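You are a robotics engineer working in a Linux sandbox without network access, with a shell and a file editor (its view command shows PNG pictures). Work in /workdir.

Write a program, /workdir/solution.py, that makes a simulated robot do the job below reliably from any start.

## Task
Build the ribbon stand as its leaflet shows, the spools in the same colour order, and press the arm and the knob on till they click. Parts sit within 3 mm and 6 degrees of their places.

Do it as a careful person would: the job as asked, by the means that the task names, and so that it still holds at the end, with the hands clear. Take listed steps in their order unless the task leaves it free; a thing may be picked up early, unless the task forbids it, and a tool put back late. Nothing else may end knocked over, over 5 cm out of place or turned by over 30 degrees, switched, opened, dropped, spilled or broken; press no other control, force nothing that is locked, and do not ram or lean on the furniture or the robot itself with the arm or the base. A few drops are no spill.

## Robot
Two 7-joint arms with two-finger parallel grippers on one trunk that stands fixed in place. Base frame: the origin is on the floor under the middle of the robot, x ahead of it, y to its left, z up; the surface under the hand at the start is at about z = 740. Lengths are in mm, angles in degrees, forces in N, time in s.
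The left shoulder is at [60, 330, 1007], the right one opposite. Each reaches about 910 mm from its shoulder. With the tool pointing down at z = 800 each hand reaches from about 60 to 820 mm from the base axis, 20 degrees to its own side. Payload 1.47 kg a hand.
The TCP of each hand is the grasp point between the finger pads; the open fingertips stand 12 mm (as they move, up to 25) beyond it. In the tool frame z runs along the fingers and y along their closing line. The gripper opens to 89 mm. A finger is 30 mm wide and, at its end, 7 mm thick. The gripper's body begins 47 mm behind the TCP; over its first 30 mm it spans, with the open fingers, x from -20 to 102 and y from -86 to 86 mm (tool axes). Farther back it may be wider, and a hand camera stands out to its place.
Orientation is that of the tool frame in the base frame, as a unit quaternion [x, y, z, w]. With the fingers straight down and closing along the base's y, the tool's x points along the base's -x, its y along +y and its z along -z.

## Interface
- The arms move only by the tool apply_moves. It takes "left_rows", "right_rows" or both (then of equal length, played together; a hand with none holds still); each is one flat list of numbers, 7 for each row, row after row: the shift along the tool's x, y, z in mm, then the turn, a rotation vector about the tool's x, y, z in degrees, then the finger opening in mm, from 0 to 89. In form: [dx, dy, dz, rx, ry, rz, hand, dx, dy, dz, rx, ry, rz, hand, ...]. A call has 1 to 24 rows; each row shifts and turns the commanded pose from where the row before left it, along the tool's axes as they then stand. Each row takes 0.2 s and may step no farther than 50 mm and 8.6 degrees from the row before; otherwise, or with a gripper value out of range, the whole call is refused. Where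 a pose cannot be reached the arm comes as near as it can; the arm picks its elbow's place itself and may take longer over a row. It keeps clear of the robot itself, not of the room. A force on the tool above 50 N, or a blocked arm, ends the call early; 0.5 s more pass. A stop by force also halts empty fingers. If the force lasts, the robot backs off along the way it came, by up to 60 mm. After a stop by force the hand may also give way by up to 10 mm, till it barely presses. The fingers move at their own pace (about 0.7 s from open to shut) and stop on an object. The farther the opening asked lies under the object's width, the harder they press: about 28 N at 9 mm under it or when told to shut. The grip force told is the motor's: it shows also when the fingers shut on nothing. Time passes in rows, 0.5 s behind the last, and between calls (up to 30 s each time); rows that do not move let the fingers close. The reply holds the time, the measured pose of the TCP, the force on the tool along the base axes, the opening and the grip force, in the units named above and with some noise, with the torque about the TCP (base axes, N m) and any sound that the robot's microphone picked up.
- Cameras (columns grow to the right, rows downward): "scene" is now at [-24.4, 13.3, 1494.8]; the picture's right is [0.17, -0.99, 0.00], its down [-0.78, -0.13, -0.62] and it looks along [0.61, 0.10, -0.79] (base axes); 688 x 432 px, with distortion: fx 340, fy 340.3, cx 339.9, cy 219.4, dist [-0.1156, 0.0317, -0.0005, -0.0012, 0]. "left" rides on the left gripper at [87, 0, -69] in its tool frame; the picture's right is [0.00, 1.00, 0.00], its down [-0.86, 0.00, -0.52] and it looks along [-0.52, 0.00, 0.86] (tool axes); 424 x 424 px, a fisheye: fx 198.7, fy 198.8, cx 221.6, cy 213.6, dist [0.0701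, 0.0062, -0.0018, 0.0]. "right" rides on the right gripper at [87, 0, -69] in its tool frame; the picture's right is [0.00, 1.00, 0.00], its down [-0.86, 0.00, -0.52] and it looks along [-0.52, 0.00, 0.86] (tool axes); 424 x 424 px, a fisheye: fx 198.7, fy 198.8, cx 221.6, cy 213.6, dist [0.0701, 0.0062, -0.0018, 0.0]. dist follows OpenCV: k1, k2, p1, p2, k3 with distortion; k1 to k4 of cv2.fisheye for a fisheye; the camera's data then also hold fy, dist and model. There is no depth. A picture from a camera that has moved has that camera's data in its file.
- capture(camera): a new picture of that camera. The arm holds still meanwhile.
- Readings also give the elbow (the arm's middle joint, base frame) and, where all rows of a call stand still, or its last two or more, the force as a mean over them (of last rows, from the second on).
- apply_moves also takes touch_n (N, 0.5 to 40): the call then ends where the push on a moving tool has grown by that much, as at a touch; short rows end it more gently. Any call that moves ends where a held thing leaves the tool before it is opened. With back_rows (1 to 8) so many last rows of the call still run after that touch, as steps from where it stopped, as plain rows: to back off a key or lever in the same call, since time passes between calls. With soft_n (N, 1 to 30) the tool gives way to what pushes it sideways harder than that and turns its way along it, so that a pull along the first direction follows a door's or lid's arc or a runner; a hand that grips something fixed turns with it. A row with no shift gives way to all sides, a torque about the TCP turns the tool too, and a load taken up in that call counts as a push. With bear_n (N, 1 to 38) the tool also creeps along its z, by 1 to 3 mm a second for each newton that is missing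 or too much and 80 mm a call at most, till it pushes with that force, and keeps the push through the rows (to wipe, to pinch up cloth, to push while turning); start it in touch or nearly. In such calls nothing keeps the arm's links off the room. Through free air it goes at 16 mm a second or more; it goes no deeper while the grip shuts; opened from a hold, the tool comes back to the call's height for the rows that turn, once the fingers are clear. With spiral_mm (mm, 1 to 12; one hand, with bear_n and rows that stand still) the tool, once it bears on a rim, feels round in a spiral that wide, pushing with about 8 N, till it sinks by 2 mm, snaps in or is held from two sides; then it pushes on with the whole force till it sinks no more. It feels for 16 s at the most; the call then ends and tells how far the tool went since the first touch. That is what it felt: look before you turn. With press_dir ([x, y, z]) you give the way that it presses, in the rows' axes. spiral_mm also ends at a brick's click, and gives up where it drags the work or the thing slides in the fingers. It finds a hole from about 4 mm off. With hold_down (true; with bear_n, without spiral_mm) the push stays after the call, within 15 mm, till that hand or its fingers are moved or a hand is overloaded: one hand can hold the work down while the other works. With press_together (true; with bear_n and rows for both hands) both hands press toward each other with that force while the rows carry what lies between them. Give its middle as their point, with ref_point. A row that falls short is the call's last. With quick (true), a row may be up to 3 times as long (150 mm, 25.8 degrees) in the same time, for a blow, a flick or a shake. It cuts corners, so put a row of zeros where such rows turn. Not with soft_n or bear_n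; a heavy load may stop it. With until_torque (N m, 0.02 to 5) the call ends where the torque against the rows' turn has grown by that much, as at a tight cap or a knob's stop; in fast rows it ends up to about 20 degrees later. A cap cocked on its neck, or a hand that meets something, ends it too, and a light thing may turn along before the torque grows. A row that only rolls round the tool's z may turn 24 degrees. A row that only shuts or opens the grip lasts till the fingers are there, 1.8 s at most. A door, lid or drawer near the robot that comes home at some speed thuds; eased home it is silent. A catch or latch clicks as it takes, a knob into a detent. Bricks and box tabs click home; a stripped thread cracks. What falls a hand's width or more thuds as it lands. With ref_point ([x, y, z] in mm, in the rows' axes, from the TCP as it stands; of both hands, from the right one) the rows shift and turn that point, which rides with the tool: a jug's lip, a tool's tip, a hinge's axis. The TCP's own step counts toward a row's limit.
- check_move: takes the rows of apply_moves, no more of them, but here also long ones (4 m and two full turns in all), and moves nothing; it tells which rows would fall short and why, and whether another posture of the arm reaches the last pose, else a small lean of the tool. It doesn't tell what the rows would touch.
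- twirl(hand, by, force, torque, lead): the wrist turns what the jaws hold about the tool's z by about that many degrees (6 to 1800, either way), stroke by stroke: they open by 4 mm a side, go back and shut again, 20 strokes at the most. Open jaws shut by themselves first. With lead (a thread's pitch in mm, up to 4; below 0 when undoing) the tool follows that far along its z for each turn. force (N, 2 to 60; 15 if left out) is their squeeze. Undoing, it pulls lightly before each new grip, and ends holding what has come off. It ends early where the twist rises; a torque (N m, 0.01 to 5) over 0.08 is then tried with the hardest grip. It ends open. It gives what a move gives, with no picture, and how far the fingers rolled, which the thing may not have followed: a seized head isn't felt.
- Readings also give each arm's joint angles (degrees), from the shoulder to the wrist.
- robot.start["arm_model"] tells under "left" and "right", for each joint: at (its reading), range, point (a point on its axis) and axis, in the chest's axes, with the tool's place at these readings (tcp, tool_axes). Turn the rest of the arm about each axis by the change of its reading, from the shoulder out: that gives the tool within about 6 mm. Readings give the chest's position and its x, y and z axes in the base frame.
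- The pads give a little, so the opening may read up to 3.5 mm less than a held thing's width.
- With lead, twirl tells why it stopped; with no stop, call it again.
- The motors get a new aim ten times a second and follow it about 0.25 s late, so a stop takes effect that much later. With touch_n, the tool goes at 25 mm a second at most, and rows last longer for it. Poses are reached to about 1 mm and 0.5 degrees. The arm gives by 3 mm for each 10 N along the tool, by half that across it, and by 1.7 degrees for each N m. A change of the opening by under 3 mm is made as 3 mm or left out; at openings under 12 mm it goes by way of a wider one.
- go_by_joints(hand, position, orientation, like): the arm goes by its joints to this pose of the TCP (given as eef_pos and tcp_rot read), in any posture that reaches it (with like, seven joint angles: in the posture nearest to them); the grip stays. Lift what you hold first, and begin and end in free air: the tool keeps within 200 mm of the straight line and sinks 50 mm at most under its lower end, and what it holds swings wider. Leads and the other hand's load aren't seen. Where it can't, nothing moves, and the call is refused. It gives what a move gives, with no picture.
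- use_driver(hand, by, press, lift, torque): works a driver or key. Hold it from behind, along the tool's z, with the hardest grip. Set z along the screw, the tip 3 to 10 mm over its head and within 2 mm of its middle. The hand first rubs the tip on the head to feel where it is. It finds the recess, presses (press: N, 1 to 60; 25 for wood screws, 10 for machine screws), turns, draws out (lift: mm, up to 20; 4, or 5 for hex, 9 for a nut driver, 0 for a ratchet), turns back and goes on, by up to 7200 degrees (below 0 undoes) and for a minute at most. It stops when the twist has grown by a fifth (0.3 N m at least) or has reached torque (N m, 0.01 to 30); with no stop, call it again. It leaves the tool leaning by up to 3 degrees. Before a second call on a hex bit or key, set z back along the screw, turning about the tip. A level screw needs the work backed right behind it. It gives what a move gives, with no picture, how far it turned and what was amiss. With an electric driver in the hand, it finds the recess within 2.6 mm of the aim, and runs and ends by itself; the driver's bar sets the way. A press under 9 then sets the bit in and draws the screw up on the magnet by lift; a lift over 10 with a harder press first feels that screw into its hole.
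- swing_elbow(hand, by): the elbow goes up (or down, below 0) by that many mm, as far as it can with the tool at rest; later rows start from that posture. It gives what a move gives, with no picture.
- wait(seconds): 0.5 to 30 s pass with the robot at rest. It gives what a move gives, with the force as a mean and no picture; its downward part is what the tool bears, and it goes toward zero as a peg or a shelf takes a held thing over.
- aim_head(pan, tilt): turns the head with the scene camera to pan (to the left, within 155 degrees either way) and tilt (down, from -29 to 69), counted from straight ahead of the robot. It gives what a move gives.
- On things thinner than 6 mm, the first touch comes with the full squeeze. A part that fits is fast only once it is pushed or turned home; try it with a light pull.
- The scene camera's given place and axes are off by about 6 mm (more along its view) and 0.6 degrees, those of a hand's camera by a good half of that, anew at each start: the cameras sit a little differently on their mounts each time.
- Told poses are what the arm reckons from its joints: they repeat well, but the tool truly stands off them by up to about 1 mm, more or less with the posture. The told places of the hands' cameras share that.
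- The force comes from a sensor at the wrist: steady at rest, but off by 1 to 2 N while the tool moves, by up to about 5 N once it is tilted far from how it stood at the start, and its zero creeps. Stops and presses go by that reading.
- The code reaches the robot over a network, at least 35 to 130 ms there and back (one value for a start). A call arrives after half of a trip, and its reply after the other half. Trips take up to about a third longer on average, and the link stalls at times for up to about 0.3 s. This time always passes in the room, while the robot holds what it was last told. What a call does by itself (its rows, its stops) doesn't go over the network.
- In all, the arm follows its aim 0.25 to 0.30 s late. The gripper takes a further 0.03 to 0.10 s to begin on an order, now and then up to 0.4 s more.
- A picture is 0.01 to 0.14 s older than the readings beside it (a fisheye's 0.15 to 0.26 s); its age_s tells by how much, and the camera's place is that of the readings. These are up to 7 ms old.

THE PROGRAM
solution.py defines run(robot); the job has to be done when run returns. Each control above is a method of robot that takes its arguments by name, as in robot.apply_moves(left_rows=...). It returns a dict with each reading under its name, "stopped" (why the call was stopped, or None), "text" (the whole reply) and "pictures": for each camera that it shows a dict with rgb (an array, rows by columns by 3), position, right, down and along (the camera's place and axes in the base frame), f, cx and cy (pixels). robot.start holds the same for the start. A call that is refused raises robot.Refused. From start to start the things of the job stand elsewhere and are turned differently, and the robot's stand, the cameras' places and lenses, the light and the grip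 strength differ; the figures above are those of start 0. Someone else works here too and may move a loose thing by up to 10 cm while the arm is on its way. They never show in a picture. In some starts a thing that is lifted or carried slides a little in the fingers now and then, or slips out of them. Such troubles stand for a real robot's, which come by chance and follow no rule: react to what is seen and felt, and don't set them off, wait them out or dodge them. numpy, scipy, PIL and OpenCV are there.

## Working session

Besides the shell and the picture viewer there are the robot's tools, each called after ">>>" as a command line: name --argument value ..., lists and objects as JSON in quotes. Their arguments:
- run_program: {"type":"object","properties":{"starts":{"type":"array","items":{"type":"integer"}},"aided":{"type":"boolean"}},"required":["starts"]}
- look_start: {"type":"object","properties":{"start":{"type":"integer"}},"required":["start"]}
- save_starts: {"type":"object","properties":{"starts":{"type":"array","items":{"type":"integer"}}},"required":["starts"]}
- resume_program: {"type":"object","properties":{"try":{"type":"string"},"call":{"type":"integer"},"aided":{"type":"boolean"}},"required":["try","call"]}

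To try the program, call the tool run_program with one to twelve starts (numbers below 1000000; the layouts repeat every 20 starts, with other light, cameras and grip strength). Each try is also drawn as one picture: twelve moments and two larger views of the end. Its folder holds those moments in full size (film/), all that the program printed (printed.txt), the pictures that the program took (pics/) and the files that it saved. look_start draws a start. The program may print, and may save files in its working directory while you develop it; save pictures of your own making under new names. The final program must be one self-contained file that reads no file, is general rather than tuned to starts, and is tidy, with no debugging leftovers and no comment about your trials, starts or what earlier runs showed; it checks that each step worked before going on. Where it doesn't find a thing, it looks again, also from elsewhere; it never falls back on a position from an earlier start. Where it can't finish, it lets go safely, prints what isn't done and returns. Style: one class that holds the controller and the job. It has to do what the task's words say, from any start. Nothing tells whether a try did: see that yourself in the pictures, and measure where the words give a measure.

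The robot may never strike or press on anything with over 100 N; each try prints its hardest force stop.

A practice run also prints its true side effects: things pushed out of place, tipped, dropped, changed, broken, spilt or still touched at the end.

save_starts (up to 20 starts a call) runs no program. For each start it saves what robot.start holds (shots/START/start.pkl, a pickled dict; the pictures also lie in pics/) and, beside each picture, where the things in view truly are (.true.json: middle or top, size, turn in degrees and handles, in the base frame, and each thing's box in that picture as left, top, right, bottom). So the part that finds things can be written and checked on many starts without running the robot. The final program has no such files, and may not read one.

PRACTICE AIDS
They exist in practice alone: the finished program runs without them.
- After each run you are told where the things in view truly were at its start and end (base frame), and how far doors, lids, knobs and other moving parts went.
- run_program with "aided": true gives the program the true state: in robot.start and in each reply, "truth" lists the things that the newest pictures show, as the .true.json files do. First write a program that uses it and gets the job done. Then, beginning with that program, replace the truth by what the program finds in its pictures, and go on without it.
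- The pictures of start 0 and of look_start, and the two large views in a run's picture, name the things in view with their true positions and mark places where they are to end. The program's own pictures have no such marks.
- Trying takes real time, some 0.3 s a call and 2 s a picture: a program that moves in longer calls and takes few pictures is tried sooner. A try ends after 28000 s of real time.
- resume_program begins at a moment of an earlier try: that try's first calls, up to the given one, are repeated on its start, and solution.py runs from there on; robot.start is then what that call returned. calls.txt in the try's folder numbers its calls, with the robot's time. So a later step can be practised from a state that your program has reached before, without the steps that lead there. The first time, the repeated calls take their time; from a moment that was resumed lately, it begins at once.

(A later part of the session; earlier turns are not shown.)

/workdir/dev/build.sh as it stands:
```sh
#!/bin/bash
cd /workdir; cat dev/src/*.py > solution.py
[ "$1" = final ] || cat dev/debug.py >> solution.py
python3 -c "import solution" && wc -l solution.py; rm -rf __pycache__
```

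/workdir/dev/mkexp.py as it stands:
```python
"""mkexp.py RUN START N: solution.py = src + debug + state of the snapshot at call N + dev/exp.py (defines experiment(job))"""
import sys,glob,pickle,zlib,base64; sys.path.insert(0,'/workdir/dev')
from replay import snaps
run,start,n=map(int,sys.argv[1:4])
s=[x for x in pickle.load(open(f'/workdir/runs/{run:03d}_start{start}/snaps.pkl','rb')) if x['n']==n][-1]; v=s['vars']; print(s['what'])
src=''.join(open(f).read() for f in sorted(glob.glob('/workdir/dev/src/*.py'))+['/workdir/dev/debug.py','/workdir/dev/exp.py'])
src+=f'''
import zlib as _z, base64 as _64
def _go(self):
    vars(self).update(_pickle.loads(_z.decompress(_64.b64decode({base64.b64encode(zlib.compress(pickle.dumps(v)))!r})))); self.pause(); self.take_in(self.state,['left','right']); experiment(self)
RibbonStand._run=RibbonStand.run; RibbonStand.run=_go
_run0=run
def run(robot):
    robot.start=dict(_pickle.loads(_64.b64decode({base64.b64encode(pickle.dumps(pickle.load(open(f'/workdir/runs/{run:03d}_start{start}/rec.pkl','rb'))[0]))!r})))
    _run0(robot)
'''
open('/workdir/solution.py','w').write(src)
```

```bash
cd /workdir && cat dev/src/e_handling.py
```

```text
    # ------------------------------------------------------------------ picking and placing

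    @staticmethod
    def squared(name, in_hand):
        """A part's pose in the tool frame once the shut fingers have centred and squared it."""
        centre = apply(in_hand, GRIP_POINTS[name]) * [1, 0, 1]
        if name not in ("plinth", "upright"):
            in_hand = in_hand @ turn(0, 0, bearing(-in_hand[2, :2] if abs(in_hand[2, 2]) < LEVEL else in_hand[0, :2]))
        across = in_hand[:3, np.abs(in_hand[1, :3]).argmax()]
        rotation = turn(*np.degrees(np.cross(across * np.sign(across[1]), (0, 1, 0)))) @ pose(in_hand[:3, :3])
        return shift(*centre) @ rotation @ shift(*np.negative(GRIP_POINTS[name]))

    def grasp(self, name, frame, side, tilt, along=0.0):
        """The grasp of a part at a pose; `side` is the camera's heading, counted from the part's length."""
        if name == "plinth":
            heading, width = bearing(frame[:3, 0]), 18.5
        elif name == "upright":
            heading, width = bearing(frame[:3, 2 * (frame[2, 0] > 0.7)]), 22 if abs(frame[2, 1]) > 0.7 else 44
        else:
            heading, width = bearing(frame[:3, 2]) * (abs(frame[2, 2]) < LEVEL), {"arm": 12, "knob": 26}.get(name, 56)
        length = frame if name == "upright" else turn(0, 0, heading + side)
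        point = apply(frame, GRIP_POINTS[name]) + along * length[:3, 0]
        bottom = apply(frame, np.vstack(MODELS[name].bodies))[:, 2].min()
        point[2] = max(point[2] - 13, 2.5 + (bottom if bottom > self.table + 15 else self.table))
        corner = (-15 * np.sign(tilt), 0, fingertip(width))
        tool = tool_pose(point, heading + side, tilt, corner if abs(tilt) > 35 else (0, 0, corner[2] - 7))
        tool[2, 3] += point[2] - apply(tool, corner)[2]
        return Record(tool=tool, in_hand=self.squared(name, inv(tool) @ frame), width=width,
                      opening=round(width + (13 if name == "plinth" else 18)), choice=(side, tilt, along))

    def grasps(self, name, frame, choices, maps):
        """Those of the chosen grasps that the hand can take, the best first."""
        options = [self.grasp(name, frame, *choice) for choice in choices]
        if options:
            points = hand_skin(options[0].opening)
            costs = sum(self.cost([shift(0, 0, rise) @ option.tool for option in options], points, maps)
                        for rise in (0, HOVER))
            for option, cost in zip(options, costs):
                option.cost = cost
        return sorted((option for option in options if option.cost < 100), key=lambda option: option.cost)

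    @staticmethod
    def fitting_choices(name, frame):
        """The grasps with which a part that lies so can go onto the stand."""
        if name == "arm":
            return [(0, -20), (0, -5)] if abs(frame[2, 2]) < 0.1 else []
        if name == "upright" and frame[2, 0] > LEVEL:
            return [(180, 30, 40), (0, -25, 40)]
        if frame[2, 2] < LEVEL:
            return []
        if name == "upright":
            return [(0, -15, 30), (0, -22, 30), (180, 58, 36), (180, 45, 36)]
        return list(product(range(-180, 180, 10), [49]))

    @staticmethod
    def moving_choices(name, frame):
        """The grasps with which a part can be set down elsewhere, or another way up."""
        if name == "plinth":
            return list(product((-90, 90), (0, 15)))
        if name == "upright" or abs(frame[2, 2]) < LEVEL:
            return list(product((0, 180), (-20, -10, 0, 15, 30, 45), (0, 30) if name == "upright" else (0, 9, -9)))
        return list(product(range(-180, 180, 15), (-20, 0, 25, 60), (0, 9)))

    def pick(self, name, choose):
        """Picks a part up with the first grasp that `choose` gives, looking at the part again on the way."""
        for _ in range(6):
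            grasp = next(iter(choose()), None)
            if grasp is None:
                break
            self.grip(grasp.opening)
            view = self.look(shift(0, 0, HOVER) @ grasp.tool)
            if self.relocate(name, view) > 5:
                continue
            tool = self.grasp(name, self.parts[name], *grasp.choice).tool
            self.settle(shift(0, 0, 32) @ tool)
            if self.slide(shift(0, 0, 1) @ tool, touch_n=5.0):
                self.settle(tool)
                frame, support = self.fit([self.look()], MODELS[name], self.parts[name], (2, 2, 0.3, 0.1, 0.1, 1))
                if support > 0.3 and norm(self.middle(name, frame) - self.middle(name)) < 4:
                    self.grip(0.0)
                    self.pause()
                    if -4 < self.width() - grasp.width < 2:
                        self.take(name, frame)
                        return grasp
                    self.grip(grasp.opening)
            self.slide(shift(0, 0, HOVER) @ tool)
        raise RuntimeError(f"the {name} could not be picked up")

    def take(self, name, frame):
        """Records a part as held and lifts it; one that lies under the stand's arm is drawn out first."""
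        self.held, self.holder, self.held_width, self.picked_at = name, self.hand, self.width(), self.tool()
        self.in_hand = self.squared(name, inv(self.tool()) @ frame)
        self.in_hand = self.fit([self.look()], MODELS[name], self.in_hand, (1, 0.4, 1, 0.3, 0.3, 0.3),
                                (3, 2, 2), apply(self.in_hand, GRIP_POINTS[name]), in_hand=True)[0]
        if "arm" in self.done and self.gap(apply(frame, MODELS[name].skin) + 50 * UP, self.obstacles()) < 1:
            out = self.parts["plinth"][:3, 0]
            self.advance(UP * 5)
            self.advance(out * np.clip((self.seat("knob") - frame)[:3, 3] @ out + 50, 0, 130), touch_n=8.0)
        self.advance(UP * 14, step=7.0)

    def relocate(self, name, view):
        """Finds a part again in a close picture; gives how far it is from where it was."""
        before, middle = self.parts[name], self.middle(name)
        frame, support = self.fit([view], MODELS[name], before, ON_TABLE, blockers=self.blockers([name]))
        if support < 0.55 or self.likeness(name, [view], frame) < 0.6:
            lying = shift(*-middle[:2], -self.table) @ before
            frame = self.best_fit(name, [view], [frame, *self.guesses(name, [view], [lying], middle, 130)])
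        self.note(name, frame)
        return norm(apply(frame, GRIP_POINTS[name]) - apply(before, GRIP_POINTS[name])) + between(
            *(f[:3, 0 if name in ("plinth", "upright") else 2] for f in (frame, before)))

    def measure_held(self, views):
        """Measures how the held part sits in the fingers now, in case it has slid."""
        def fit(change, slack, reaches):
            return self.fit(views, MODELS[self.held], shift(*pivot) @ change @ shift(*-pivot) @ self.in_hand,
                            (slack, 0.4, slack, 0.3, slack, 0.3), reaches, pivot, in_hand=True)

        pivot = UP * (fingertip(self.width()) - 10)
        same, support = fit(np.eye(4), 0.7, (3, 2, 2))
        slid, better = max((fit(shift(*way) @ turn(0, spin, 0), 5, (9, 6, 4, 3, 2, 2))
                            for way in [(0, 0, 0), *ring(9, 0, 6)[:, [0, 2, 1]]]
                            for spin in ((-10, 0, 10) if self.held in ("upright", "arm") else [0])),
                           key=lambda result: result[1])
        self.in_hand = slid if better > support + 0.06 else same

    def let_go(self, retreat):
        name, self.held = self.held, None
        self.note(name, self.tool() @ self.in_hand)
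        self.grip(min(89.0, self.held_width + 13))
        self.advance(retreat)

    def set_down(self, tool, frame):
        """Carries the held part till the table bears it, at about this tool pose, and leaves it at that pose."""
        name = self.held
        self.travel(shift(0, 0, 14) @ tool)
        self.approach(shift(0, 0, 0.3) @ tool, 7.0)
        self.let_go(UP * 45)
        self.note(name, frame)

    def spots(self, name, frames, maps):
        """Those of the poses at which a part would lie free on the bare table, each with its gap."""
        frames, points = np.array(frames), apply_each(frames, MODELS[name].skin)
        points[..., 2] = self.table + 1
        on_table = self.bare[self.cell_of(points)].all(1)
        gaps = self.gap(points[on_table], maps + 99 * (maps > 0))
        return frames[on_table][gaps >= 6], gaps[gaps >= 6]

    def moves(self, name, targets):
        """Grasps that can bring a part to one of the (cost, pose) targets, each with its goal, the best first."""
        if not targets:
            return []
        maps, (costs, frames) = self.obstacles(name, "rest" * (name == "arm")), map(np.array, zip(*targets))
        options = self.grasps(name, self.parts[name], self.moving_choices(name, self.parts[name]), maps)
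        for grasp in options:
            tools, points = frames @ inv(grasp.in_hand), hand_skin(grasp.opening)
            drops = np.clip(self.table + 2 - apply_each(tools, points)[..., 2].min(1), 0, 12)
            tools[:, 2, 3] += drops
            totals = costs + self.cost(tools, points, maps) + drops / 6 + 100 * (np.abs(tools[:, 2, 1]) > 0.1)
            grasp.cost += totals.min() + 0.3 * bool(grasp.choice[2])
            grasp.goal = tools[totals.argmin()], frames[totals.argmin()]
        return sorted((option for option in options if option.cost < 100), key=lambda option: option.cost)

    def move_part(self, name, targets):
        """Moves a part to one of the (cost, pose) targets; with the right hand where the left cannot."""
        if self.moves(name, targets):
            self.set_down(*self.pick(name, lambda: self.moves(name, targets)).goal)
            return
        self.go_home()
        with self.using("right"):
            if not self.moves(name, targets):
                raise RuntimeError(f"there is no way to move the {name}")
            self.grip(89.0)
            self.calibrate(self.close_views(self.middle("plinth")), ["plinth"])
            self.set_down(*self.pick(name, lambda: self.moves(name, targets)).goal)
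            self.go_home()
```

```bash
cd /workdir && cat dev/src/f_job.py; cat dev/debug.py dev/exp.py dev/mkexp.py dev/build.sh | head -0
```

```text
    # ------------------------------------------------------------------ the stand

    def seat(self, name, plinth=None):
        """Where a part belongs: on the stand as last measured, or on a plinth at a given pose."""
        if name == "upright":
            return (self.parts["plinth"] if plinth is None else plinth) @ UPRIGHT_ON_PLINTH
        base = self.parts["upright" if name == "arm" else "arm"] if plinth is None else plinth @ UPRIGHT_ON_PLINTH
        if name in HUES:
            return base @ shift(0, 0, FIRST_SPOOL + SPOOL_PITCH * self.order.index(name))
        return base @ shift(0, 0, SHOULDER * (name == "knob"))

    def stroke(self, name):
        """How far a part goes from first meeting the stand to its seat."""
        if name in HUES:
            return TIP - FIRST_SPOOL - SPOOL_PITCH * self.order.index(name)
        return {"upright": SOCKET, "arm": TENON, "knob": TIP - SHOULDER}[name]

    def fitting_axes(self, name, plinth=None):
        """Two directions across a part's way onto the stand, and the way back from its seat, as columns."""
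        return self.seat(name, plinth)[:3, :3][:, ::-1 if name == "upright" else 1]

    def short_of_seat(self, name, frame=None):
        """How far a part at a pose, or in the hand, still has to go."""
        frame = self.tool() @ self.in_hand if frame is None else frame
        return (frame - self.seat(name))[:3, 3] @ self.fitting_axes(name)[:, 2]

    def fitting_tool(self, name, in_hand, short, aside=(0, 0), plinth=None):
        """The tool pose that holds a part so far short of its seat, and so far off its line."""
        return shift(*(self.fitting_axes(name, plinth) @ [*aside, short])) @ self.seat(name, plinth) @ inv(in_hand)

    @staticmethod
    def brace_tool(plinth):
        """The right hand's pose with its fingertips against the upright's back, behind the hole."""
        back = apply(plinth @ UPRIGHT_ON_PLINTH @ LEANING, (2, 0, -21.5))
        return tool_pose(back, bearing(plinth[:3, 0]), 60, (15, 0, fingertip(BRACE_OPENING)))

    def brace(self):
        """Sets the right hand's fingertips behind the upright; tells whether the hand had to move."""
        goal, axis = self.brace_tool(self.parts["plinth"]), self.parts["plinth"][:3, 0]
        miss = apart(self.aim["right"], goal)[0]
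        if self.braced and miss < 2.5:
            return False
        with self.using("right"):
            if not self.braced or miss > 20:
                self.unbrace()
                self.grip(BRACE_OPENING)
                self.braced = True
                self.travel(shift(*(-30 * axis)) @ goal)
                self.settle(shift(*(-9 * axis)) @ goal)
            self.slide(goal, step=2.0)
        return True

    def unbrace(self):
        if self.braced:
            with self.using("right"):
                self.advance(-30 * self.tool()[:3, 2])
                self.go_home()
            self.braced = False

    def assembly(self, names):
        """One model of these parts as they now stand, in the frame of the first."""
        return joined(*[(MODELS[name], inv(self.parts[names[0]]) @ self.parts[name]) for name in names])

    def carry(self, names, frame):
        """Records that the first of these parts is at a pose and that the others went with it."""
        change = frame @ inv(self.parts[names[0]])
        self.parts.update({name: change @ self.parts[name] for name in names})

    def blockers(self, names):
        return [(MODELS[name].solids, self.parts[name]) for name in self.done if name not in names]

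    def measure_stand(self, views, hidden=()):
        """Measures the plinth's place, and how what is built on it leans in the socket's play."""
        frame, _ = self.fit(views, self.assembly(self.done), self.parts["plinth"], ON_TABLE, (12, 8, 5, 3),
                            blockers=hidden)
        self.carry(self.done, shift(*frame[:2, 3], self.table) @ turn(0, 0, bearing(frame[:3, 0])))
        frame, support = self.fit(views, MODELS["plinth"], self.parts["plinth"], (3, 3, 0.15, 0.01, 0.01, 2),
                                  (5, 3, 2, 2), blockers=[*hidden, *self.blockers(["plinth"])])
        if support < 0.4:
            raise RuntimeError("the stand is not where it was")
        self.carry(self.done, frame)
        if "upright" in self.done:
            top, seat = self.done[1:], self.seat("upright") @ LEANING
            frame, _ = self.fit(views, self.assembly(top), seat, (0.4, 0.4, 0.3, 0.4, 0.4, 0.5), (6, 4, 3, 2, 2),
                                apply(seat, (-78, 0, -11)), blockers=[*hidden, *self.blockers(top)])
            self.carry(top, frame)

    # ------------------------------------------------------------------ the job

    def site_costs(self, plinths):
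        """How easily both hands can build on a plinth at each of these poses."""
        maps, plinths = self.obstacles("plinth", "upright"), np.asarray(plinths)
        spool = self.grasp("red", shift(0, 0, self.table), 0, 49)
        arm = self.grasp("arm", shift(0, 0, self.table) @ ARM_ON_REST, 0, -20)
        upright = self.grasp("upright", shift(0, 0, self.table + 22), 0, -15, 30)
        moments = [(self.order[0], spool, 0), (self.order[0], spool, 140), ("arm", arm, 0), ("upright", upright, 0)]
        fitting = sum(self.cost(plinths @ self.fitting_tool(name, grasp.in_hand, short, plinth=np.eye(4)),
                                hand_skin(grasp.opening), maps) for name, grasp, short in moments)
        with self.using("right"):
            return fitting + self.cost(plinths @ shift(-30, 0, 0) @ self.brace_tool(np.eye(4)),
                                       hand_skin(BRACE_OPENING), maps)

    def sites(self):
        """The best places for the plinth with the arm pointing to the left hand, each with its cost."""
        here = self.parts["plinth"]
        frames = [shift(*(here[:3, 3] + offset)) @ heading for heading in (turn(0, 0, a) for a in range(60, 125, 10))
                  for offset in lattice(range(-150, 61, 10), range(-120, 121, 15), [0])]
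        frames, gaps = self.spots("plinth", frames, self.obstacles("plinth"))
        if not len(frames):
            return []
        costs = self.site_costs(frames) + 20 / gaps + norm(frames[:, :3, 3] - here[:3, 3], axis=1) / 400
        return [(costs[k], frames[k]) for k in np.argsort(costs)[:80]]

    def place_plinth(self):
        """Leaves the plinth where both hands can work on it, or moves it to such a place."""
        for _ in range(3):
            sites = self.sites()
            if self.site_costs([self.parts["plinth"]])[0] < min([99, *(cost + 0.5 for cost, _ in sites)]):
                return
            self.move_part("plinth", sites)
            self.relocate("plinth", self.look(self.vantage(self.middle("plinth"), 0, 25, 220)))
        raise RuntimeError("the plinth does not stand where it can be built on")

    def fitting_grasps(self, name, frame, maps):
        """The grasps of a part at a pose that also serve to fit it; first those that are easy and need little turning."""
        options = self.grasps(name, frame, self.fitting_choices(name, frame), maps)
        for option in options:
            tool = self.fitting_tool(name, option.in_hand, 0)
            option.spin = abs(wrap(tool_angles(tool)[0] - tool_angles(option.tool)[0]))
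            if name == "upright":
                option.cost += self.cost([tool], hand_skin(option.opening), maps)[0]
            if name == "arm":
                option.cost += option.choice[1] > -20
        return sorted((option for option in options if option.cost < EASY),
                      key=lambda option: option.cost + option.spin / 100)

    def better_places(self, name):
        """Poses from which a part can be fitted, or at least be turned further, each with its cost."""
        middle, maps, found = self.middle(name), self.obstacles(name), []
        for lying in LYING[name][name == "arm":2]:
            offsets = lattice(range(-240, 241, 30), range(-240, 241, 30), [self.table]) + middle * [1, 1, 0]
            turned = [turn(0, 0, spin) @ lying for spin in range(0, 360, 20)]
            frames, gaps = self.spots(name, [shift(*offset) @ frame for offset in offsets for frame in turned], maps)
            costs = norm(frames[:, :3] @ [*MODELS[name].middle, 1] - middle, axis=1) / 150 + 15 / gaps
            for k in np.argsort(costs)[:1250:5]:
                ease = ([option.cost for option in self.fitting_grasps(name, frames[k], maps)]
                        or [20 + option.cost for option in self.grasps(name, frames[k], [(0, -20)], maps)])
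                found += [(costs[k] + cost, frames[k]) for cost in ease[:1]]
        flips = [shift(0, 0, 20) @ turn(0, 180, 0)] * (name in HUES)
        return found + [(cost, frame @ flip) for flip in flips for cost, frame in found]

    def make_room(self, name):
        """Moves away a loose neighbour that alone keeps the fingers off a part."""
        def free(*ignore):
            frame = self.parts[name]
            return self.grasps(name, frame, self.moving_choices(name, frame), self.obstacles(name, "rest", *ignore))

        loose = [other for other in PARTS[::-1] if other in self.parts and other != name
                 and (other not in self.done or self.done == [other])]
        other = None if free() else next(filter(free, loose), None)
        if other:
            self.move_part(other, self.sites() if other == "plinth" else self.better_places(other))

    def fetch(self, name):
        """Picks a part up for fitting; one that lies badly for that is first set down anew."""
        def choose():
            return self.fitting_grasps(name, self.parts[name], self.obstacles(name, "rest" * (name == "arm")))

        if not choose():
            self.unbrace()
            self.make_room(name)
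        for _ in range(3):
            if choose():
                break
            self.move_part(name, self.better_places(name))
        self.pick(name, choose)
        self.advance(UP * 20, step=12.0)

    def line_up(self, name, aside, again):
        """Measures the stand and the held part; tells whether the part came untouched to just before the stand."""
        short = self.stroke(name)
        for _ in range(3):
            if name == "upright":
                above = self.fitting_tool(name, self.in_hand, short + 28)
                socket = apply(self.seat(name), (-68, 0, -11))
                places = [self.vantage(socket, tool_angles(above)[0], 45, 190), above]
            else:
                places = [self.fitting_tool(name, self.in_hand, short + 34, (rise, 0))
                          for rise in ((90, 48) if again else [48])]
            views = [self.look(place) for place in places]
            self.measure_held(views[-1:])
            self.measure_stand(views)
            if name == "upright" or not self.brace():
                break
        self.settle(self.fitting_tool(name, self.in_hand, short + 22, aside))
        if not self.approach(self.fitting_tool(name, self.in_hand, short + 7, aside), 5.0):
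            return False
        self.settle(self.fitting_tool(name, self.in_hand, short + 4, aside))
        return True

    def feed(self, name, aside, goal):
        """Pushes the held part on in short steps, giving way sideways; tells whether it came to the goal."""
        self.pause()
        at_rest, limit = self.force(), BLOCKED * (1.6 if name == "upright" else 1)
        for short in np.arange(self.short_of_seat(name) - 2, goal - 16, -2):
            self.slide(self.fitting_tool(name, self.in_hand, short, aside), step=1.5)
            push = (self.force() - at_rest) @ self.fitting_axes(name)
            aside += 0.25 * (push[:2] - np.clip(push[:2], -0.7, 0.7))
            if self.short_of_seat(name) < goal:
                return True
            if push[2] > limit:
                break
        return False

    def engagements(self, name, depth):
        """Tries the held part on the measured line and beside it; yields each line on which it goes in by a depth."""
        for trial, aside in enumerate(np.array(TRIALS, float)):
            if self.line_up(name, aside, trial > 0) and self.feed(name, aside, self.stroke(name) - depth):
                yield aside
            self.slide(self.fitting_tool(name, self.in_hand, self.stroke(name) + 24, aside), step=5.0)
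        raise RuntimeError(f"the {name} does not go on")

    def ease(self, *hands):
        """Takes the push off: the aims go back to where the hands stand."""
        self.play({hand: [blend(self.aim[hand], self.tool(hand), share) for share in np.linspace(0.125, 1, 8)]
                   for hand in hands})

    def press(self, limit):
        """Both hands close in along the arm until it clicks, the grip slips or the push reaches a limit."""
        axis = self.parts["upright"][:3, 2]
        self.ease("left")
        at_rest, brace = self.force(), self.aim["right"]
        push, loaded_at = 0.0, self.tool()
        for _ in range(round(limit / 2) + 12):
            if self.clicked or push > limit or apart(loaded_at, self.tool())[0] > limit / 3:
                break
            self.play({hand: [shift(*(axis * way)) @ self.aim[hand]]
                       for hand, way in (("left", -2.2), ("right", 1.8 * (push > 3)))})
            push = (self.force() - at_rest) @ axis
            if push < BLOCKED:
                loaded_at = self.tool()
        self.ease("left", "right")
        with self.using("right"):
            self.slide(brace, step=2.0)

    def fit_upright(self, name):
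        self.feed(name, next(self.engagements(name, 5)), 1.5)
        self.let_go(UP * 50)

    def slide_spool(self, name, aside):
        """Slides the held spool along the arm to its seat and leaves it; tells whether it got there."""
        arrived = self.approach(self.fitting_tool(name, self.in_hand, self.allowance, aside), 7.0)
        if arrived or self.short_of_seat(name) < 6:
            self.let_go(self.seat(name)[:3, 2] * (self.stroke(name) + 24))
        return not self.held

    def fit_spool(self, name):
        next(aside for aside in self.engagements(name, TIP - SHOULDER + 8) if self.slide_spool(name, aside))

    def adjust_spool(self, name):
        """Measures where a spool sits on the arm, and takes hold of it again where it is off its seat."""
        for attempt in range(3):
            short = self.inspect(name)
            if abs(short) < 4:
                self.allowance -= 0.7 * short
            if abs(short) < 1.6 + 0.4 * attempt:
                return
            grasp = self.grasp(name, shift(0, 0, self.table), 0, 49)
            self.grip(grasp.opening)
            self.travel(self.fitting_tool(name, grasp.in_hand, self.stroke(name) + 30, (-SPOOL_SAG, 0)))
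            if self.slide(self.fitting_tool(name, grasp.in_hand, short + 2, (-SPOOL_SAG, 0)), touch_n=5.0):
                self.grip(0.0)
                self.advance(-short * self.seat(name)[:3, 2], touch_n=7.0)
                self.grip(grasp.opening)
            self.slide(self.fitting_tool(name, grasp.in_hand, self.stroke(name) + 30))
        raise RuntimeError(f"the {name} spool does not sit in its place")

    def fit_clicking(self, name):
        """Puts the arm or the knob on and presses it as hard as the grip safely allows."""
        self.clicked = False
        next(self.engagements(name, self.stroke(name) - 5))
        self.press(GRIP_PUSH)
        self.let_go(UP * 40 if name == "arm" else self.seat(name)[:3, 2] * 45)

    def push_home(self, name, short):
        """Presses on the arm's collar or on the knob's dome with the sides of the fingertips."""
        self.brace()
        axis = self.seat(name)[:3, 2]
        face = apply(self.seat(name), UP * ((COLLAR if name == "arm" else KNOB) + max(short, 3) + 4))
        tool = tool_pose(face, bearing(axis), 0, (-15, 0, fingertip(0) - 12))
        self.grip(30.0)
        self.travel(shift(*(10 * axis + 40 * UP)) @ tool)
        if self.slide(tool, touch_n=5.0):
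            self.settle(tool)
            self.grip(0.0)
            self.press(FIRM_PUSH)
            self.grip(30.0)
        self.slide(shift(*(10 * axis + 40 * UP)) @ tool)
        if not self.clicked:
            raise RuntimeError(f"the {name} did not click")

    def inspect(self, name):
        """Looks whether a part is on the stand; gives how far it is short of its seat."""
        def hanging(short):
            return self.fitting_tool(name, np.eye(4), short, (-SPOOL_SAG * (name in HUES), 0))

        heading, middle = bearing(self.parts["plinth"][:3, 0]), self.middle(name, hanging(0))
        side, tilt = (0, -15) if name == "knob" else (-70, 5)
        self.parts.setdefault(name, hanging(0))
        views = [self.look(self.vantage(middle, heading + side, tilt, 170))]
        del self.parts[name]
        self.measure_stand(views, [(MODELS[name].solids, hanging(0))])
        frame, support = max(
            (self.fit(views, MODELS[name], hanging(short), (2, 2, 0.5, 1, 1, 1), blockers=self.blockers([name]))
             for short in np.arange(0, self.stroke(name) - 9, 8) if self.likeness(name, views, hanging(short)) > 0.4),
            key=lambda result: result[1], default=(None, 0))
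        if support < 0.35:
            raise RuntimeError(f"the {name} is not on the stand")
        short = self.short_of_seat(name, frame)
        self.parts[name] = hanging(short if name in HUES else 0)
        return short

    def build(self, name):
        """Does one step of the leaflet; a part that is not on the table may already be on the stand."""
        if name == "plinth":
            self.place_plinth()
        else:
            if name in self.parts:
                self.fetch(name)
                {"upright": self.fit_upright, "arm": self.fit_clicking, "knob": self.fit_clicking}.get(
                    name, self.fit_spool)(name)
            if name in HUES:
                self.adjust_spool(name)
            else:
                short = self.inspect(name)
                if name != "upright" and not self.clicked:
                    self.push_home(name, short)
                    self.inspect(name)
        self.clicked = False
        self.done.append(name)

    def look_around(self, attempt):
        """Finds the stand and the loose parts again from above."""
        if self.done == ["plinth"]:
            self.done = []
        views = [self.look(place) for place in self.lookouts(attempt - 1)]
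        loose = [name for name in PARTS if name not in self.done]
        before = {name: self.parts.pop(name) for name in loose if name in self.parts}
        if self.done:
            guesses = self.guesses("plinth", views, LYING["plinth"], self.middle("plinth"), 150)
            self.carry(self.done, self.best_fit("plinth", views, [self.parts["plinth"], *guesses], least=-1))
        for name, guess in before.items():
            frame = self.best_fit(name, views, [guess], least=0.55)
            if frame is not None and name != self.steps[len(self.done)]:
                self.note(name, frame)
        for name in loose:
            if name not in self.parts:
                self.recover(name, views)
        if "plinth" not in self.parts:
            raise RuntimeError("the plinth is not in sight")
        if "upright" in loose and "upright" in self.parts:
            self.find_hole()

    def withdraw(self):
        """Puts back what is held, and takes both hands clear of the work."""
        self.take_in(self.robot.wait(seconds=0.5), SIDES)
        self.unbrace()
        if self.held:
            with self.using(self.holder):
                self.advance(UP * 25, touch_n=8.0)
                self.set_down(self.picked_at, self.parts[self.held])
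        for hand in ("right", "left"):
            with self.using(hand):
                self.go_home()
                self.grip(89.0)

    def run(self):
        for attempt in range(ATTEMPTS):
            try:
                if attempt:
                    self.withdraw()
                if self.steps:
                    self.look_around(attempt)
                else:
                    self.survey(attempt)
                    self.steps = ["plinth", "upright", "arm", *self.order, "knob"]
                for name in self.steps[len(self.done):]:
                    self.build(name)
                break
            except (RuntimeError, self.robot.Refused) as trouble:
                print(f"Trouble: {trouble}.")
        for _ in range(3):
            try:
                self.withdraw()
                break
            except (RuntimeError, self.robot.Refused) as trouble:
                print(f"Trouble: {trouble}.")
        left = self.steps[len(self.done):] if self.steps else ["everything"]
        print(f"Not done: {', '.join(left)}." if left else "The ribbon stand is built.")


def run(robot):
    RibbonStand(robot).run()
```

```bash
cd /workdir && cat dev/debug.py dev/exp.py dev/mkexp.py dev/build.sh
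```

```text
# ---- development wrapper (not part of the final program)
import pickle as _pickle, traceback as _tb, time as _time, sys as _sys
def _slim(r):
    r={k:v for k,v in r.items() if k!='text' or r.get('stopped') or 'time_s' not in r}
    r['pictures']={c:{k:v for k,v in p.items() if k!='rgb'} for c,p in r.get('pictures',{}).items()}
    return r
class _Rec:
    def __init__(s, robot):
        s.robot=robot; s.start=robot.start; s.Refused=robot.Refused; s.calls=[]; s.n=0; s.truth=None
    def __getattr__(s, name):
        def f(**kw):
            s.n+=1
            try: r=getattr(s.robot,name)(**kw)
            except s.Refused as e:
                _log('REFUSED',name,str(e)[:200]); s.calls.append((name,kw,str(e))); raise
            s.calls.append((name,kw,_slim(r)))
            if name=='capture': s.truth=r.get('truth')
            if r.get('stopped') or r.get('heard'): _log('  !',name,str(r.get('stopped'))[:130],r.get('heard'),r.get('left_eef_pos'),r.get('left_width'))
            if name=='check_move' and 'fall short' in r['text'] and any('fall short' in k for k in r): _log('  check:',r['text'][:160].replace('\n',' '))
            return r
        return f
_LOG=[]; _R=[None]; _FITS=[]
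def _f(x):
    if isinstance(x,np.ndarray) and x.shape==(4,4): return f'{x[:3,3].round(1).tolist()}/{np.round(tool_angles(x)).tolist()}'
    if isinstance(x,np.ndarray): return str(x.round(2).tolist())
    if isinstance(x,(float,np.floating)): return f'{x:.2f}'
    if callable(x) or isinstance(x,Record) or isinstance(x,list) and x and isinstance(x[0],Record): return '.'
    return str(x)
def _log(*a): _LOG.append(f'{_R[0].n:4d} '+' '.join(map(_f,a)))
import builtins as _b
def print(*a): _log('PRINT',*a); _b.print(*a)
def _wrap(name,before=None,after=None):
    if not hasattr(RibbonStand,name): return
    orig=getattr(RibbonStand,name)
    def g(self,*a,**k):
        c=before(self,*a,**k) if before else None
        r=orig(self,*a,**k)
        if after: after(self,r,c,*a,**k)
        return r
    setattr(RibbonStand,name,g)
_TN={'plinth':'stand plinth','upright':'stand upright','arm':'stand arm','knob':'stand knob','rest':'dowel rest'}
def _err(self,name,frame):
    c=[(norm(self.middle(name,frame)-t['centre']),i) for i,t in enumerate(_R[0].truth or []) if _TN.get(name,'spool') in t['name']]
    if not c: return ''
    t=_R[0].truth[min(c)[1]]
    return f"{name} err{(self.middle(name,frame)-t['centre']).round(1).tolist()}t{t['tilt']}"
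for _n in ('build','push_home','withdraw','press','move_part','unbrace','go_home','set_down','recover','roll_over','survey','look_around'):
    _wrap(_n,lambda self,*a,_n=_n,**k:_log('==' if _n=='build' else ' ',_n,*a,'t',self.state['time_s']))
_wrap('travel',lambda self,goal:_time.process_time(),lambda self,r,c,goal:_log('    travel',self.hand[0],goal,np.round(self.joints()).astype(int),_time.process_time()-c))
_wrap('make_view',None,lambda self,r,c,*a:vars(r).update(n=_R[0].n,k=sum(c[0]=='capture' for c in _R[0].calls)-1,w=self.width()))
def _fit(self,r,c,views,shape,guess,slack,reaches=None,pivot=None,in_hand=False,blockers=()):
    who=_sys._getframe(2).f_code.co_name
    if who not in('best_fit','calibrate'): _FITS.append((who,None,None,r))
_wrap('fit',None,_fit)
_wrap('calibrate',None,lambda self,r,c,*a:_log('  mount',(inv(self.told_mount[self.hand])@self.mount[self.hand])[:3,3],turn_of(inv(self.told_mount[self.hand])@self.mount[self.hand]),self.table,self.order,*[_err(self,n,f) for n,f in self.parts.items()]))
_wrap('relocate',None,lambda self,r,c,name,view:_log('  relocate',name,'moved',r,'sup',_FITS[-1][3][1],_err(self,name,self.parts[name])))
_wrap('pick',None,lambda self,r,c,name,ch:_log('  picked',name,r.choice,r.cost,'w',self.width(),'sup',_FITS[-2][3][1],_FITS[-1][3][1],self.in_hand[:3,3],_err(self,name,self.tool()@self.in_hand)))
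_wrap('measure_held',lambda self,*a:self.in_hand,lambda self,r,c,*a:_log('  held',(inv(c)@self.in_hand)[:3,3],turn_of(inv(c)@self.in_hand),'sup',max(f[3][1] for f in _FITS[-7:]),'w',self.width(),_err(self,self.held,self.tool()@self.in_hand)))
_wrap('measure_stand',lambda self,*a,**k:dict(self.parts),lambda self,r,c,*a,**k:_log('  stand sup',_FITS[-1][3][1],'moved',self.middle(self.done[-1])-self.middle(self.done[-1],c[self.done[-1]]),'lean',-np.degrees(np.arcsin(self.parts[self.done[-1]][2,2])),*[_err(self,n,self.parts[n]) for n in dict.fromkeys(self.done[:3]+self.done[-1:])]))
_wrap('brace',None,lambda self,r,c:r and _log('  braced',self.tool('right'),self.state['right_ft_force']))
_wrap('feed',None,lambda self,r,c,name,aside,*a:_log('  feed',r,aside,self.short_of_seat(name),self.force()))
_wrap('take_in',None,lambda self,r,c,reply,*a:reply.get('heard') and _log('  force',self.force(),self.state['right_ft_force']))
_wrap('inspect',lambda self,name:len(_FITS),lambda self,r,c,name:_log('  inspect',name,'short',r,'sup',np.array([f[3][1] for f in _FITS[c:] if f[0]=='<genexpr>'][:4]),'allow',self.allowance,_err(self,name,self.parts[name])))
_wrap('find_hole',None,lambda self,r,c:_log('  hole',_FITS[-1][3][1],self.parts['upright'][:3,2],_err(self,'upright',self.parts['upright'])))
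_wrap('recover',lambda *a:_time.process_time(),lambda self,r,c,name,v:_log('  recovered',*((self.middle(name),self.parts[name][2,:3],_err(self,name,self.parts[name])) if name in self.parts else ['nothing']),'cpu',_time.process_time()-c))
import copy as _copy
_SNAPS=[]
def _pack(a):
    if isinstance(a,Record) and hasattr(a,'rgb'): return dict(view=a.k,w=a.w,hand=a.hand,held=a.held,in_hand=a.in_hand)
    return [_pack(x) for x in a] if isinstance(a,list) else a
def _snap(n):
    def f(self,*a):
        _SNAPS.append(dict(what=n,n=_R[0].n,args=_pack(list(a)),truth=_R[0].truth,vars={x:_copy.copy(y) if x not in('surroundings','bare') else y for x,y in vars(self).items() if x not in('robot','cells','state')})); return _SNAPS[-1]
    return f
for _n in ('measure_stand','measure_held','relocate','calibrate','recover','map_table','read_leaflet','build','withdraw','look_around'):
    _wrap(_n,_snap(_n),lambda self,r,c,*a:c.update(result=r,after=dict(self.parts),in_hand=self.in_hand,mount=dict(self.mount)))
_wrap('look_around',None,lambda self,r,c,*a:_log('  found',*[_err(self,n,f) or n for n,f in self.parts.items()]))
def run(robot):
    r=_R[0]=_Rec(robot); job=_R.append(RibbonStand(r)) or _R[-1]
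    try: job.run()
    except Exception as e: _log(_tb.format_exc()[-700:]); print('CRASH',repr(e))
    finally:
        if not globals().get('_REPLAY'):
            open('log.txt','w').write('\n'.join(_LOG)+'\n'); _pickle.dump((_slim(robot.start),r.calls),open('rec.pkl','wb')); _pickle.dump(_SNAPS,open('snaps.pkl','wb'))
        print('done',job.done,'calls',r.n,'cpu',round(_time.process_time()))
MESS=dict(upright='side',arm='table',red='rim',yellow='lean',green='plinth',blue='stack',purple='edge',knob='dome')
def experiment(j):
    build=j.build
    def drop(tool):
        n=j.held; j.travel(tool); j.held=None; del j.parts[n]; j.grip(85.); j.take_in(j.robot.wait(seconds=2))
    def put(name,L):
        m=j.middle(name); F,g=j.spots(name,[shift(m[0]+a,m[1]+b,j.table)@turn(0,0,c)@L for a,b,c in lattice(range(-90,91,30),range(-90,91,30),range(0,360,30))],j.obstacles(name))
        j.move_part(name,[(15/x,f) for f,x in zip(F,g)])
    def over(p): return shift(*(p-j.middle(j.held,j.tool()@j.in_hand)))@j.tool()
    def messy(name):
        how=MESS.pop(name,None)
        if how is None: return build(name)
        if how=='rim': put(name,LYING[name][1])
        elif how=='dome': put(name,LYING[name][1]); put(name,LYING[name][2])
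        else:
            j.fetch(name)
            if how=='side':
                j.travel(tool_pose(j.tool()[:3,3]+[0,30,50],-40,68)); j.slide(j.aim['left']@turn(0,0,35)); j.held=None; del j.parts[name]; j.grip(89.); j.take_in(j.robot.wait(seconds=2)); j.slide(j.aim['left']@turn(0,0,-35))
            if how=='table': drop(over(apply(j.parts['plinth'],(170,40,60))))
            if how=='lean': drop(over(j.middle('blue')+[-36,0,35]))
            if how=='stack': drop(over(j.middle('purple')+[12,0,35]))
            if how=='plinth': drop(j.fitting_tool(name,j.in_hand,j.stroke(name)+24,(45,0)))
            if how=='edge': drop(j.fitting_tool(name,j.in_hand,j.stroke(name)+34,(48,0)))
        j.parts.pop(name,None); raise RuntimeError('messed '+how)
    j.build=messy
    for name in j.steps[len(j.done):]:
        for a in range(5):
            try:
                if a: j.withdraw(); j.look_around(a); j.done=j.done or ['plinth']
                j.build(name); break
            except RuntimeError as e:
                _log('PRINT Trouble: the',e); j.done=j.done or ['plinth']
        else: break
        if j.done[0]!='plinth': j.done.insert(0,'plinth')
    j.withdraw()
"""mkexp.py RUN START N: solution.py = src + debug + state of the snapshot at call N + dev/exp.py (defines experiment(job))"""
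import sys,glob,pickle,zlib,base64; sys.path.insert(0,'/workdir/dev')
from replay import snaps
run,start,n=map(int,sys.argv[1:4])
s=[x for x in pickle.load(open(f'/workdir/runs/{run:03d}_start{start}/snaps.pkl','rb')) if x['n']==n][-1]; v=s['vars']; print(s['what'])
src=''.join(open(f).read() for f in sorted(glob.glob('/workdir/dev/src/*.py'))+['/workdir/dev/debug.py','/workdir/dev/exp.py'])
src+=f'''
import zlib as _z, base64 as _64
def _go(self):
    vars(self).update(_pickle.loads(_z.decompress(_64.b64decode({base64.b64encode(zlib.compress(pickle.dumps(v)))!r})))); self.pause(); self.take_in(self.state,['left','right']); experiment(self)
RibbonStand._run=RibbonStand.run; RibbonStand.run=_go
_run0=run
def run(robot):
    robot.start=dict(_pickle.loads(_64.b64decode({base64.b64encode(pickle.dumps(pickle.load(open(f'/workdir/runs/{run:03d}_start{start}/rec.pkl','rb'))[0]))!r})))
    _run0(robot)
'''
open('/workdir/solution.py','w').write(src)
#!/bin/bash
cd /workdir; cat dev/src/*.py > solution.py
[ "$1" = final ] || cat dev/debug.py >> solution.py
python3 -c "import solution" && wc -l solution.py; rm -rf __pycache__
```

```bash
cd /workdir && sed -i "s/if x not in('robot','cells','state')})/if x not in('robot','cells','state') and not callable(y)})/" dev/debug.py && bash dev/build.sh && dev/L 26 8 | tail -22 | cut -c1-220; dev/L 26 8 | sed -n 1,12p | cut -c1-200;  dev/L 26 8 | grep -B8 'no way to \[529' | cut -c1-200
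```

```text
1620 solution.py
1109 travel l [632.2,88.7,883.6]/[80,-43] [-11,38,27,91,32,58,72] 0.02
1111 held [0.01,0.01,-0.01] [0.01,0.04,0] sup 0.81 w 54.80 blue err[-0.2,0.3,0.4]t92
1111 stand sup 0.75 moved [0.41,0.18,0.05] lean 1.99 plinth err[-0.5,-0.2,0]t0 upright err[0,0.4,-0]t92 arm err[0.3,0.5,-0.2]t92 green err[-0,0.2,0.6]t88
1127 feed True [0,0] 33.87 [-0.4,0.4,-0.7]
1136 travel l [593.1,-19.9,910.8]/[10,5] [18,35,22,82,-18,63,54] 0.10
1138 stand sup 0.77 moved [0.73,0.13,0.8] lean 1.49 plinth err[0.2,-0.1,0]t0 upright err[0.8,0.8,0.2]t92 arm err[0,0.6,0.5]t92 green err[0.7,0.3,1.4]t88
1138 inspect blue short -0.94 sup [0.71] allow 0.37 blue err[1.3,0.3,0.9]t92
1138 ~~~~~~~~~~^^^^^^
 File "solution.py",line 1650,in experiment
 j.build(name); break
 ~~~~~~~^^^^^^
 File "solution.py",line 1636,in messy
 j.fetch(name)
 ~~~~~~~^^^^^^
 File "solution.py",line 1299,in fetch
 if not choose():
 ~~~~~~^^
 File "solution.py",line 1297,in choose
 return self.fitting_grasps(name,self.parts[name],self.obstacles(name,"rest" * (name == "arm")))
 ~~~~~~~~~~^^^^^^
KeyError: 'purple'
1138 PRINT CRASH KeyError('purple')
 9 travel l [629.4,99.6,839]/[-16,-15] [-142,-54,149,61,24,86,-6] 0.10
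 11 relocate upright moved 0.78 sup 0.75 upright err[0.9,0,0]t0
 21 picked upright (0,-15,30) 2.56 w 44.00 sup 0.73 0.77 [1.61,-0.21,7.45] upright err[-0.9,1.5,13.5]t0
 22 PRINT Trouble: the the left hand found no way to [630. 130. 852.]
 22 withdraw t 204.40
 23 unbrace t 205.60
 24 set_down [630.1,99.1,768.7]/[-17,-15] [631.6,98.6,762]/[163,180] t 207.10
 27 travel l [630.1,99.1,782.7]/[-17,-15] [-141,-58,149,64,27,80,-8] 0.02
 30 go_home t 212.90
 36 travel r [380,-400,1050]/[100,0] [31,-37,-32,130,-18,82,-93] 0.03
 37 go_home t 218.60
 43 travel l [440,370,1030]/[0,25] [-144,47,145,147,-35,52,21] 0.11
 394 check: left hand would fall short: row 23,24 (row 23: joint 1 at its end (1 is at the shoulder); short by 4 mm and 4 degrees; another posture of the arm reaches t
 395 check: left hand would fall short: row 24 (row 24: joint 1 at its end (1 is at the shoulder); short by 1 mm and 6 degrees; another posture of the arm reaches the l
 396 check: left hand would fall short: row 23,24 (row 23: joint 1 at its end (1 is at the shoulder); short by 18 mm and 9 degrees; another posture of the arm reaches 
 397 check: left hand would fall short: row 24 (row 24: joint 1 at its end (1 is at the shoulder); short by 2 mm and 6 degrees; another posture of the arm reaches the l
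 398 check: left hand would fall short: row 24 (row 24: joint 1 at its end (1 is at the shoulder); short by 7 mm and 8 degrees; another posture of the arm reaches the l
 399 check: left hand would fall short: row 24 (row 24: joint 1 at its end (1 is at the shoulder); short by 5 mm and 7 degrees; another posture of the arm reaches the l
 400 check: left hand would fall short: row 24 (row 24: joint 1 at its end (1 is at the shoulder); short by 0 mm and 6 degrees; another posture of the arm reaches the l
 401 check: left hand would fall short: row 23,24 (row 23: joint 1 at its end (1 is at the shoulder); short by 5 mm and 4 degrees; another posture of the arm reaches t
 401 PRINT Trouble: the the left hand found no way to [529. 487. 787.]
```

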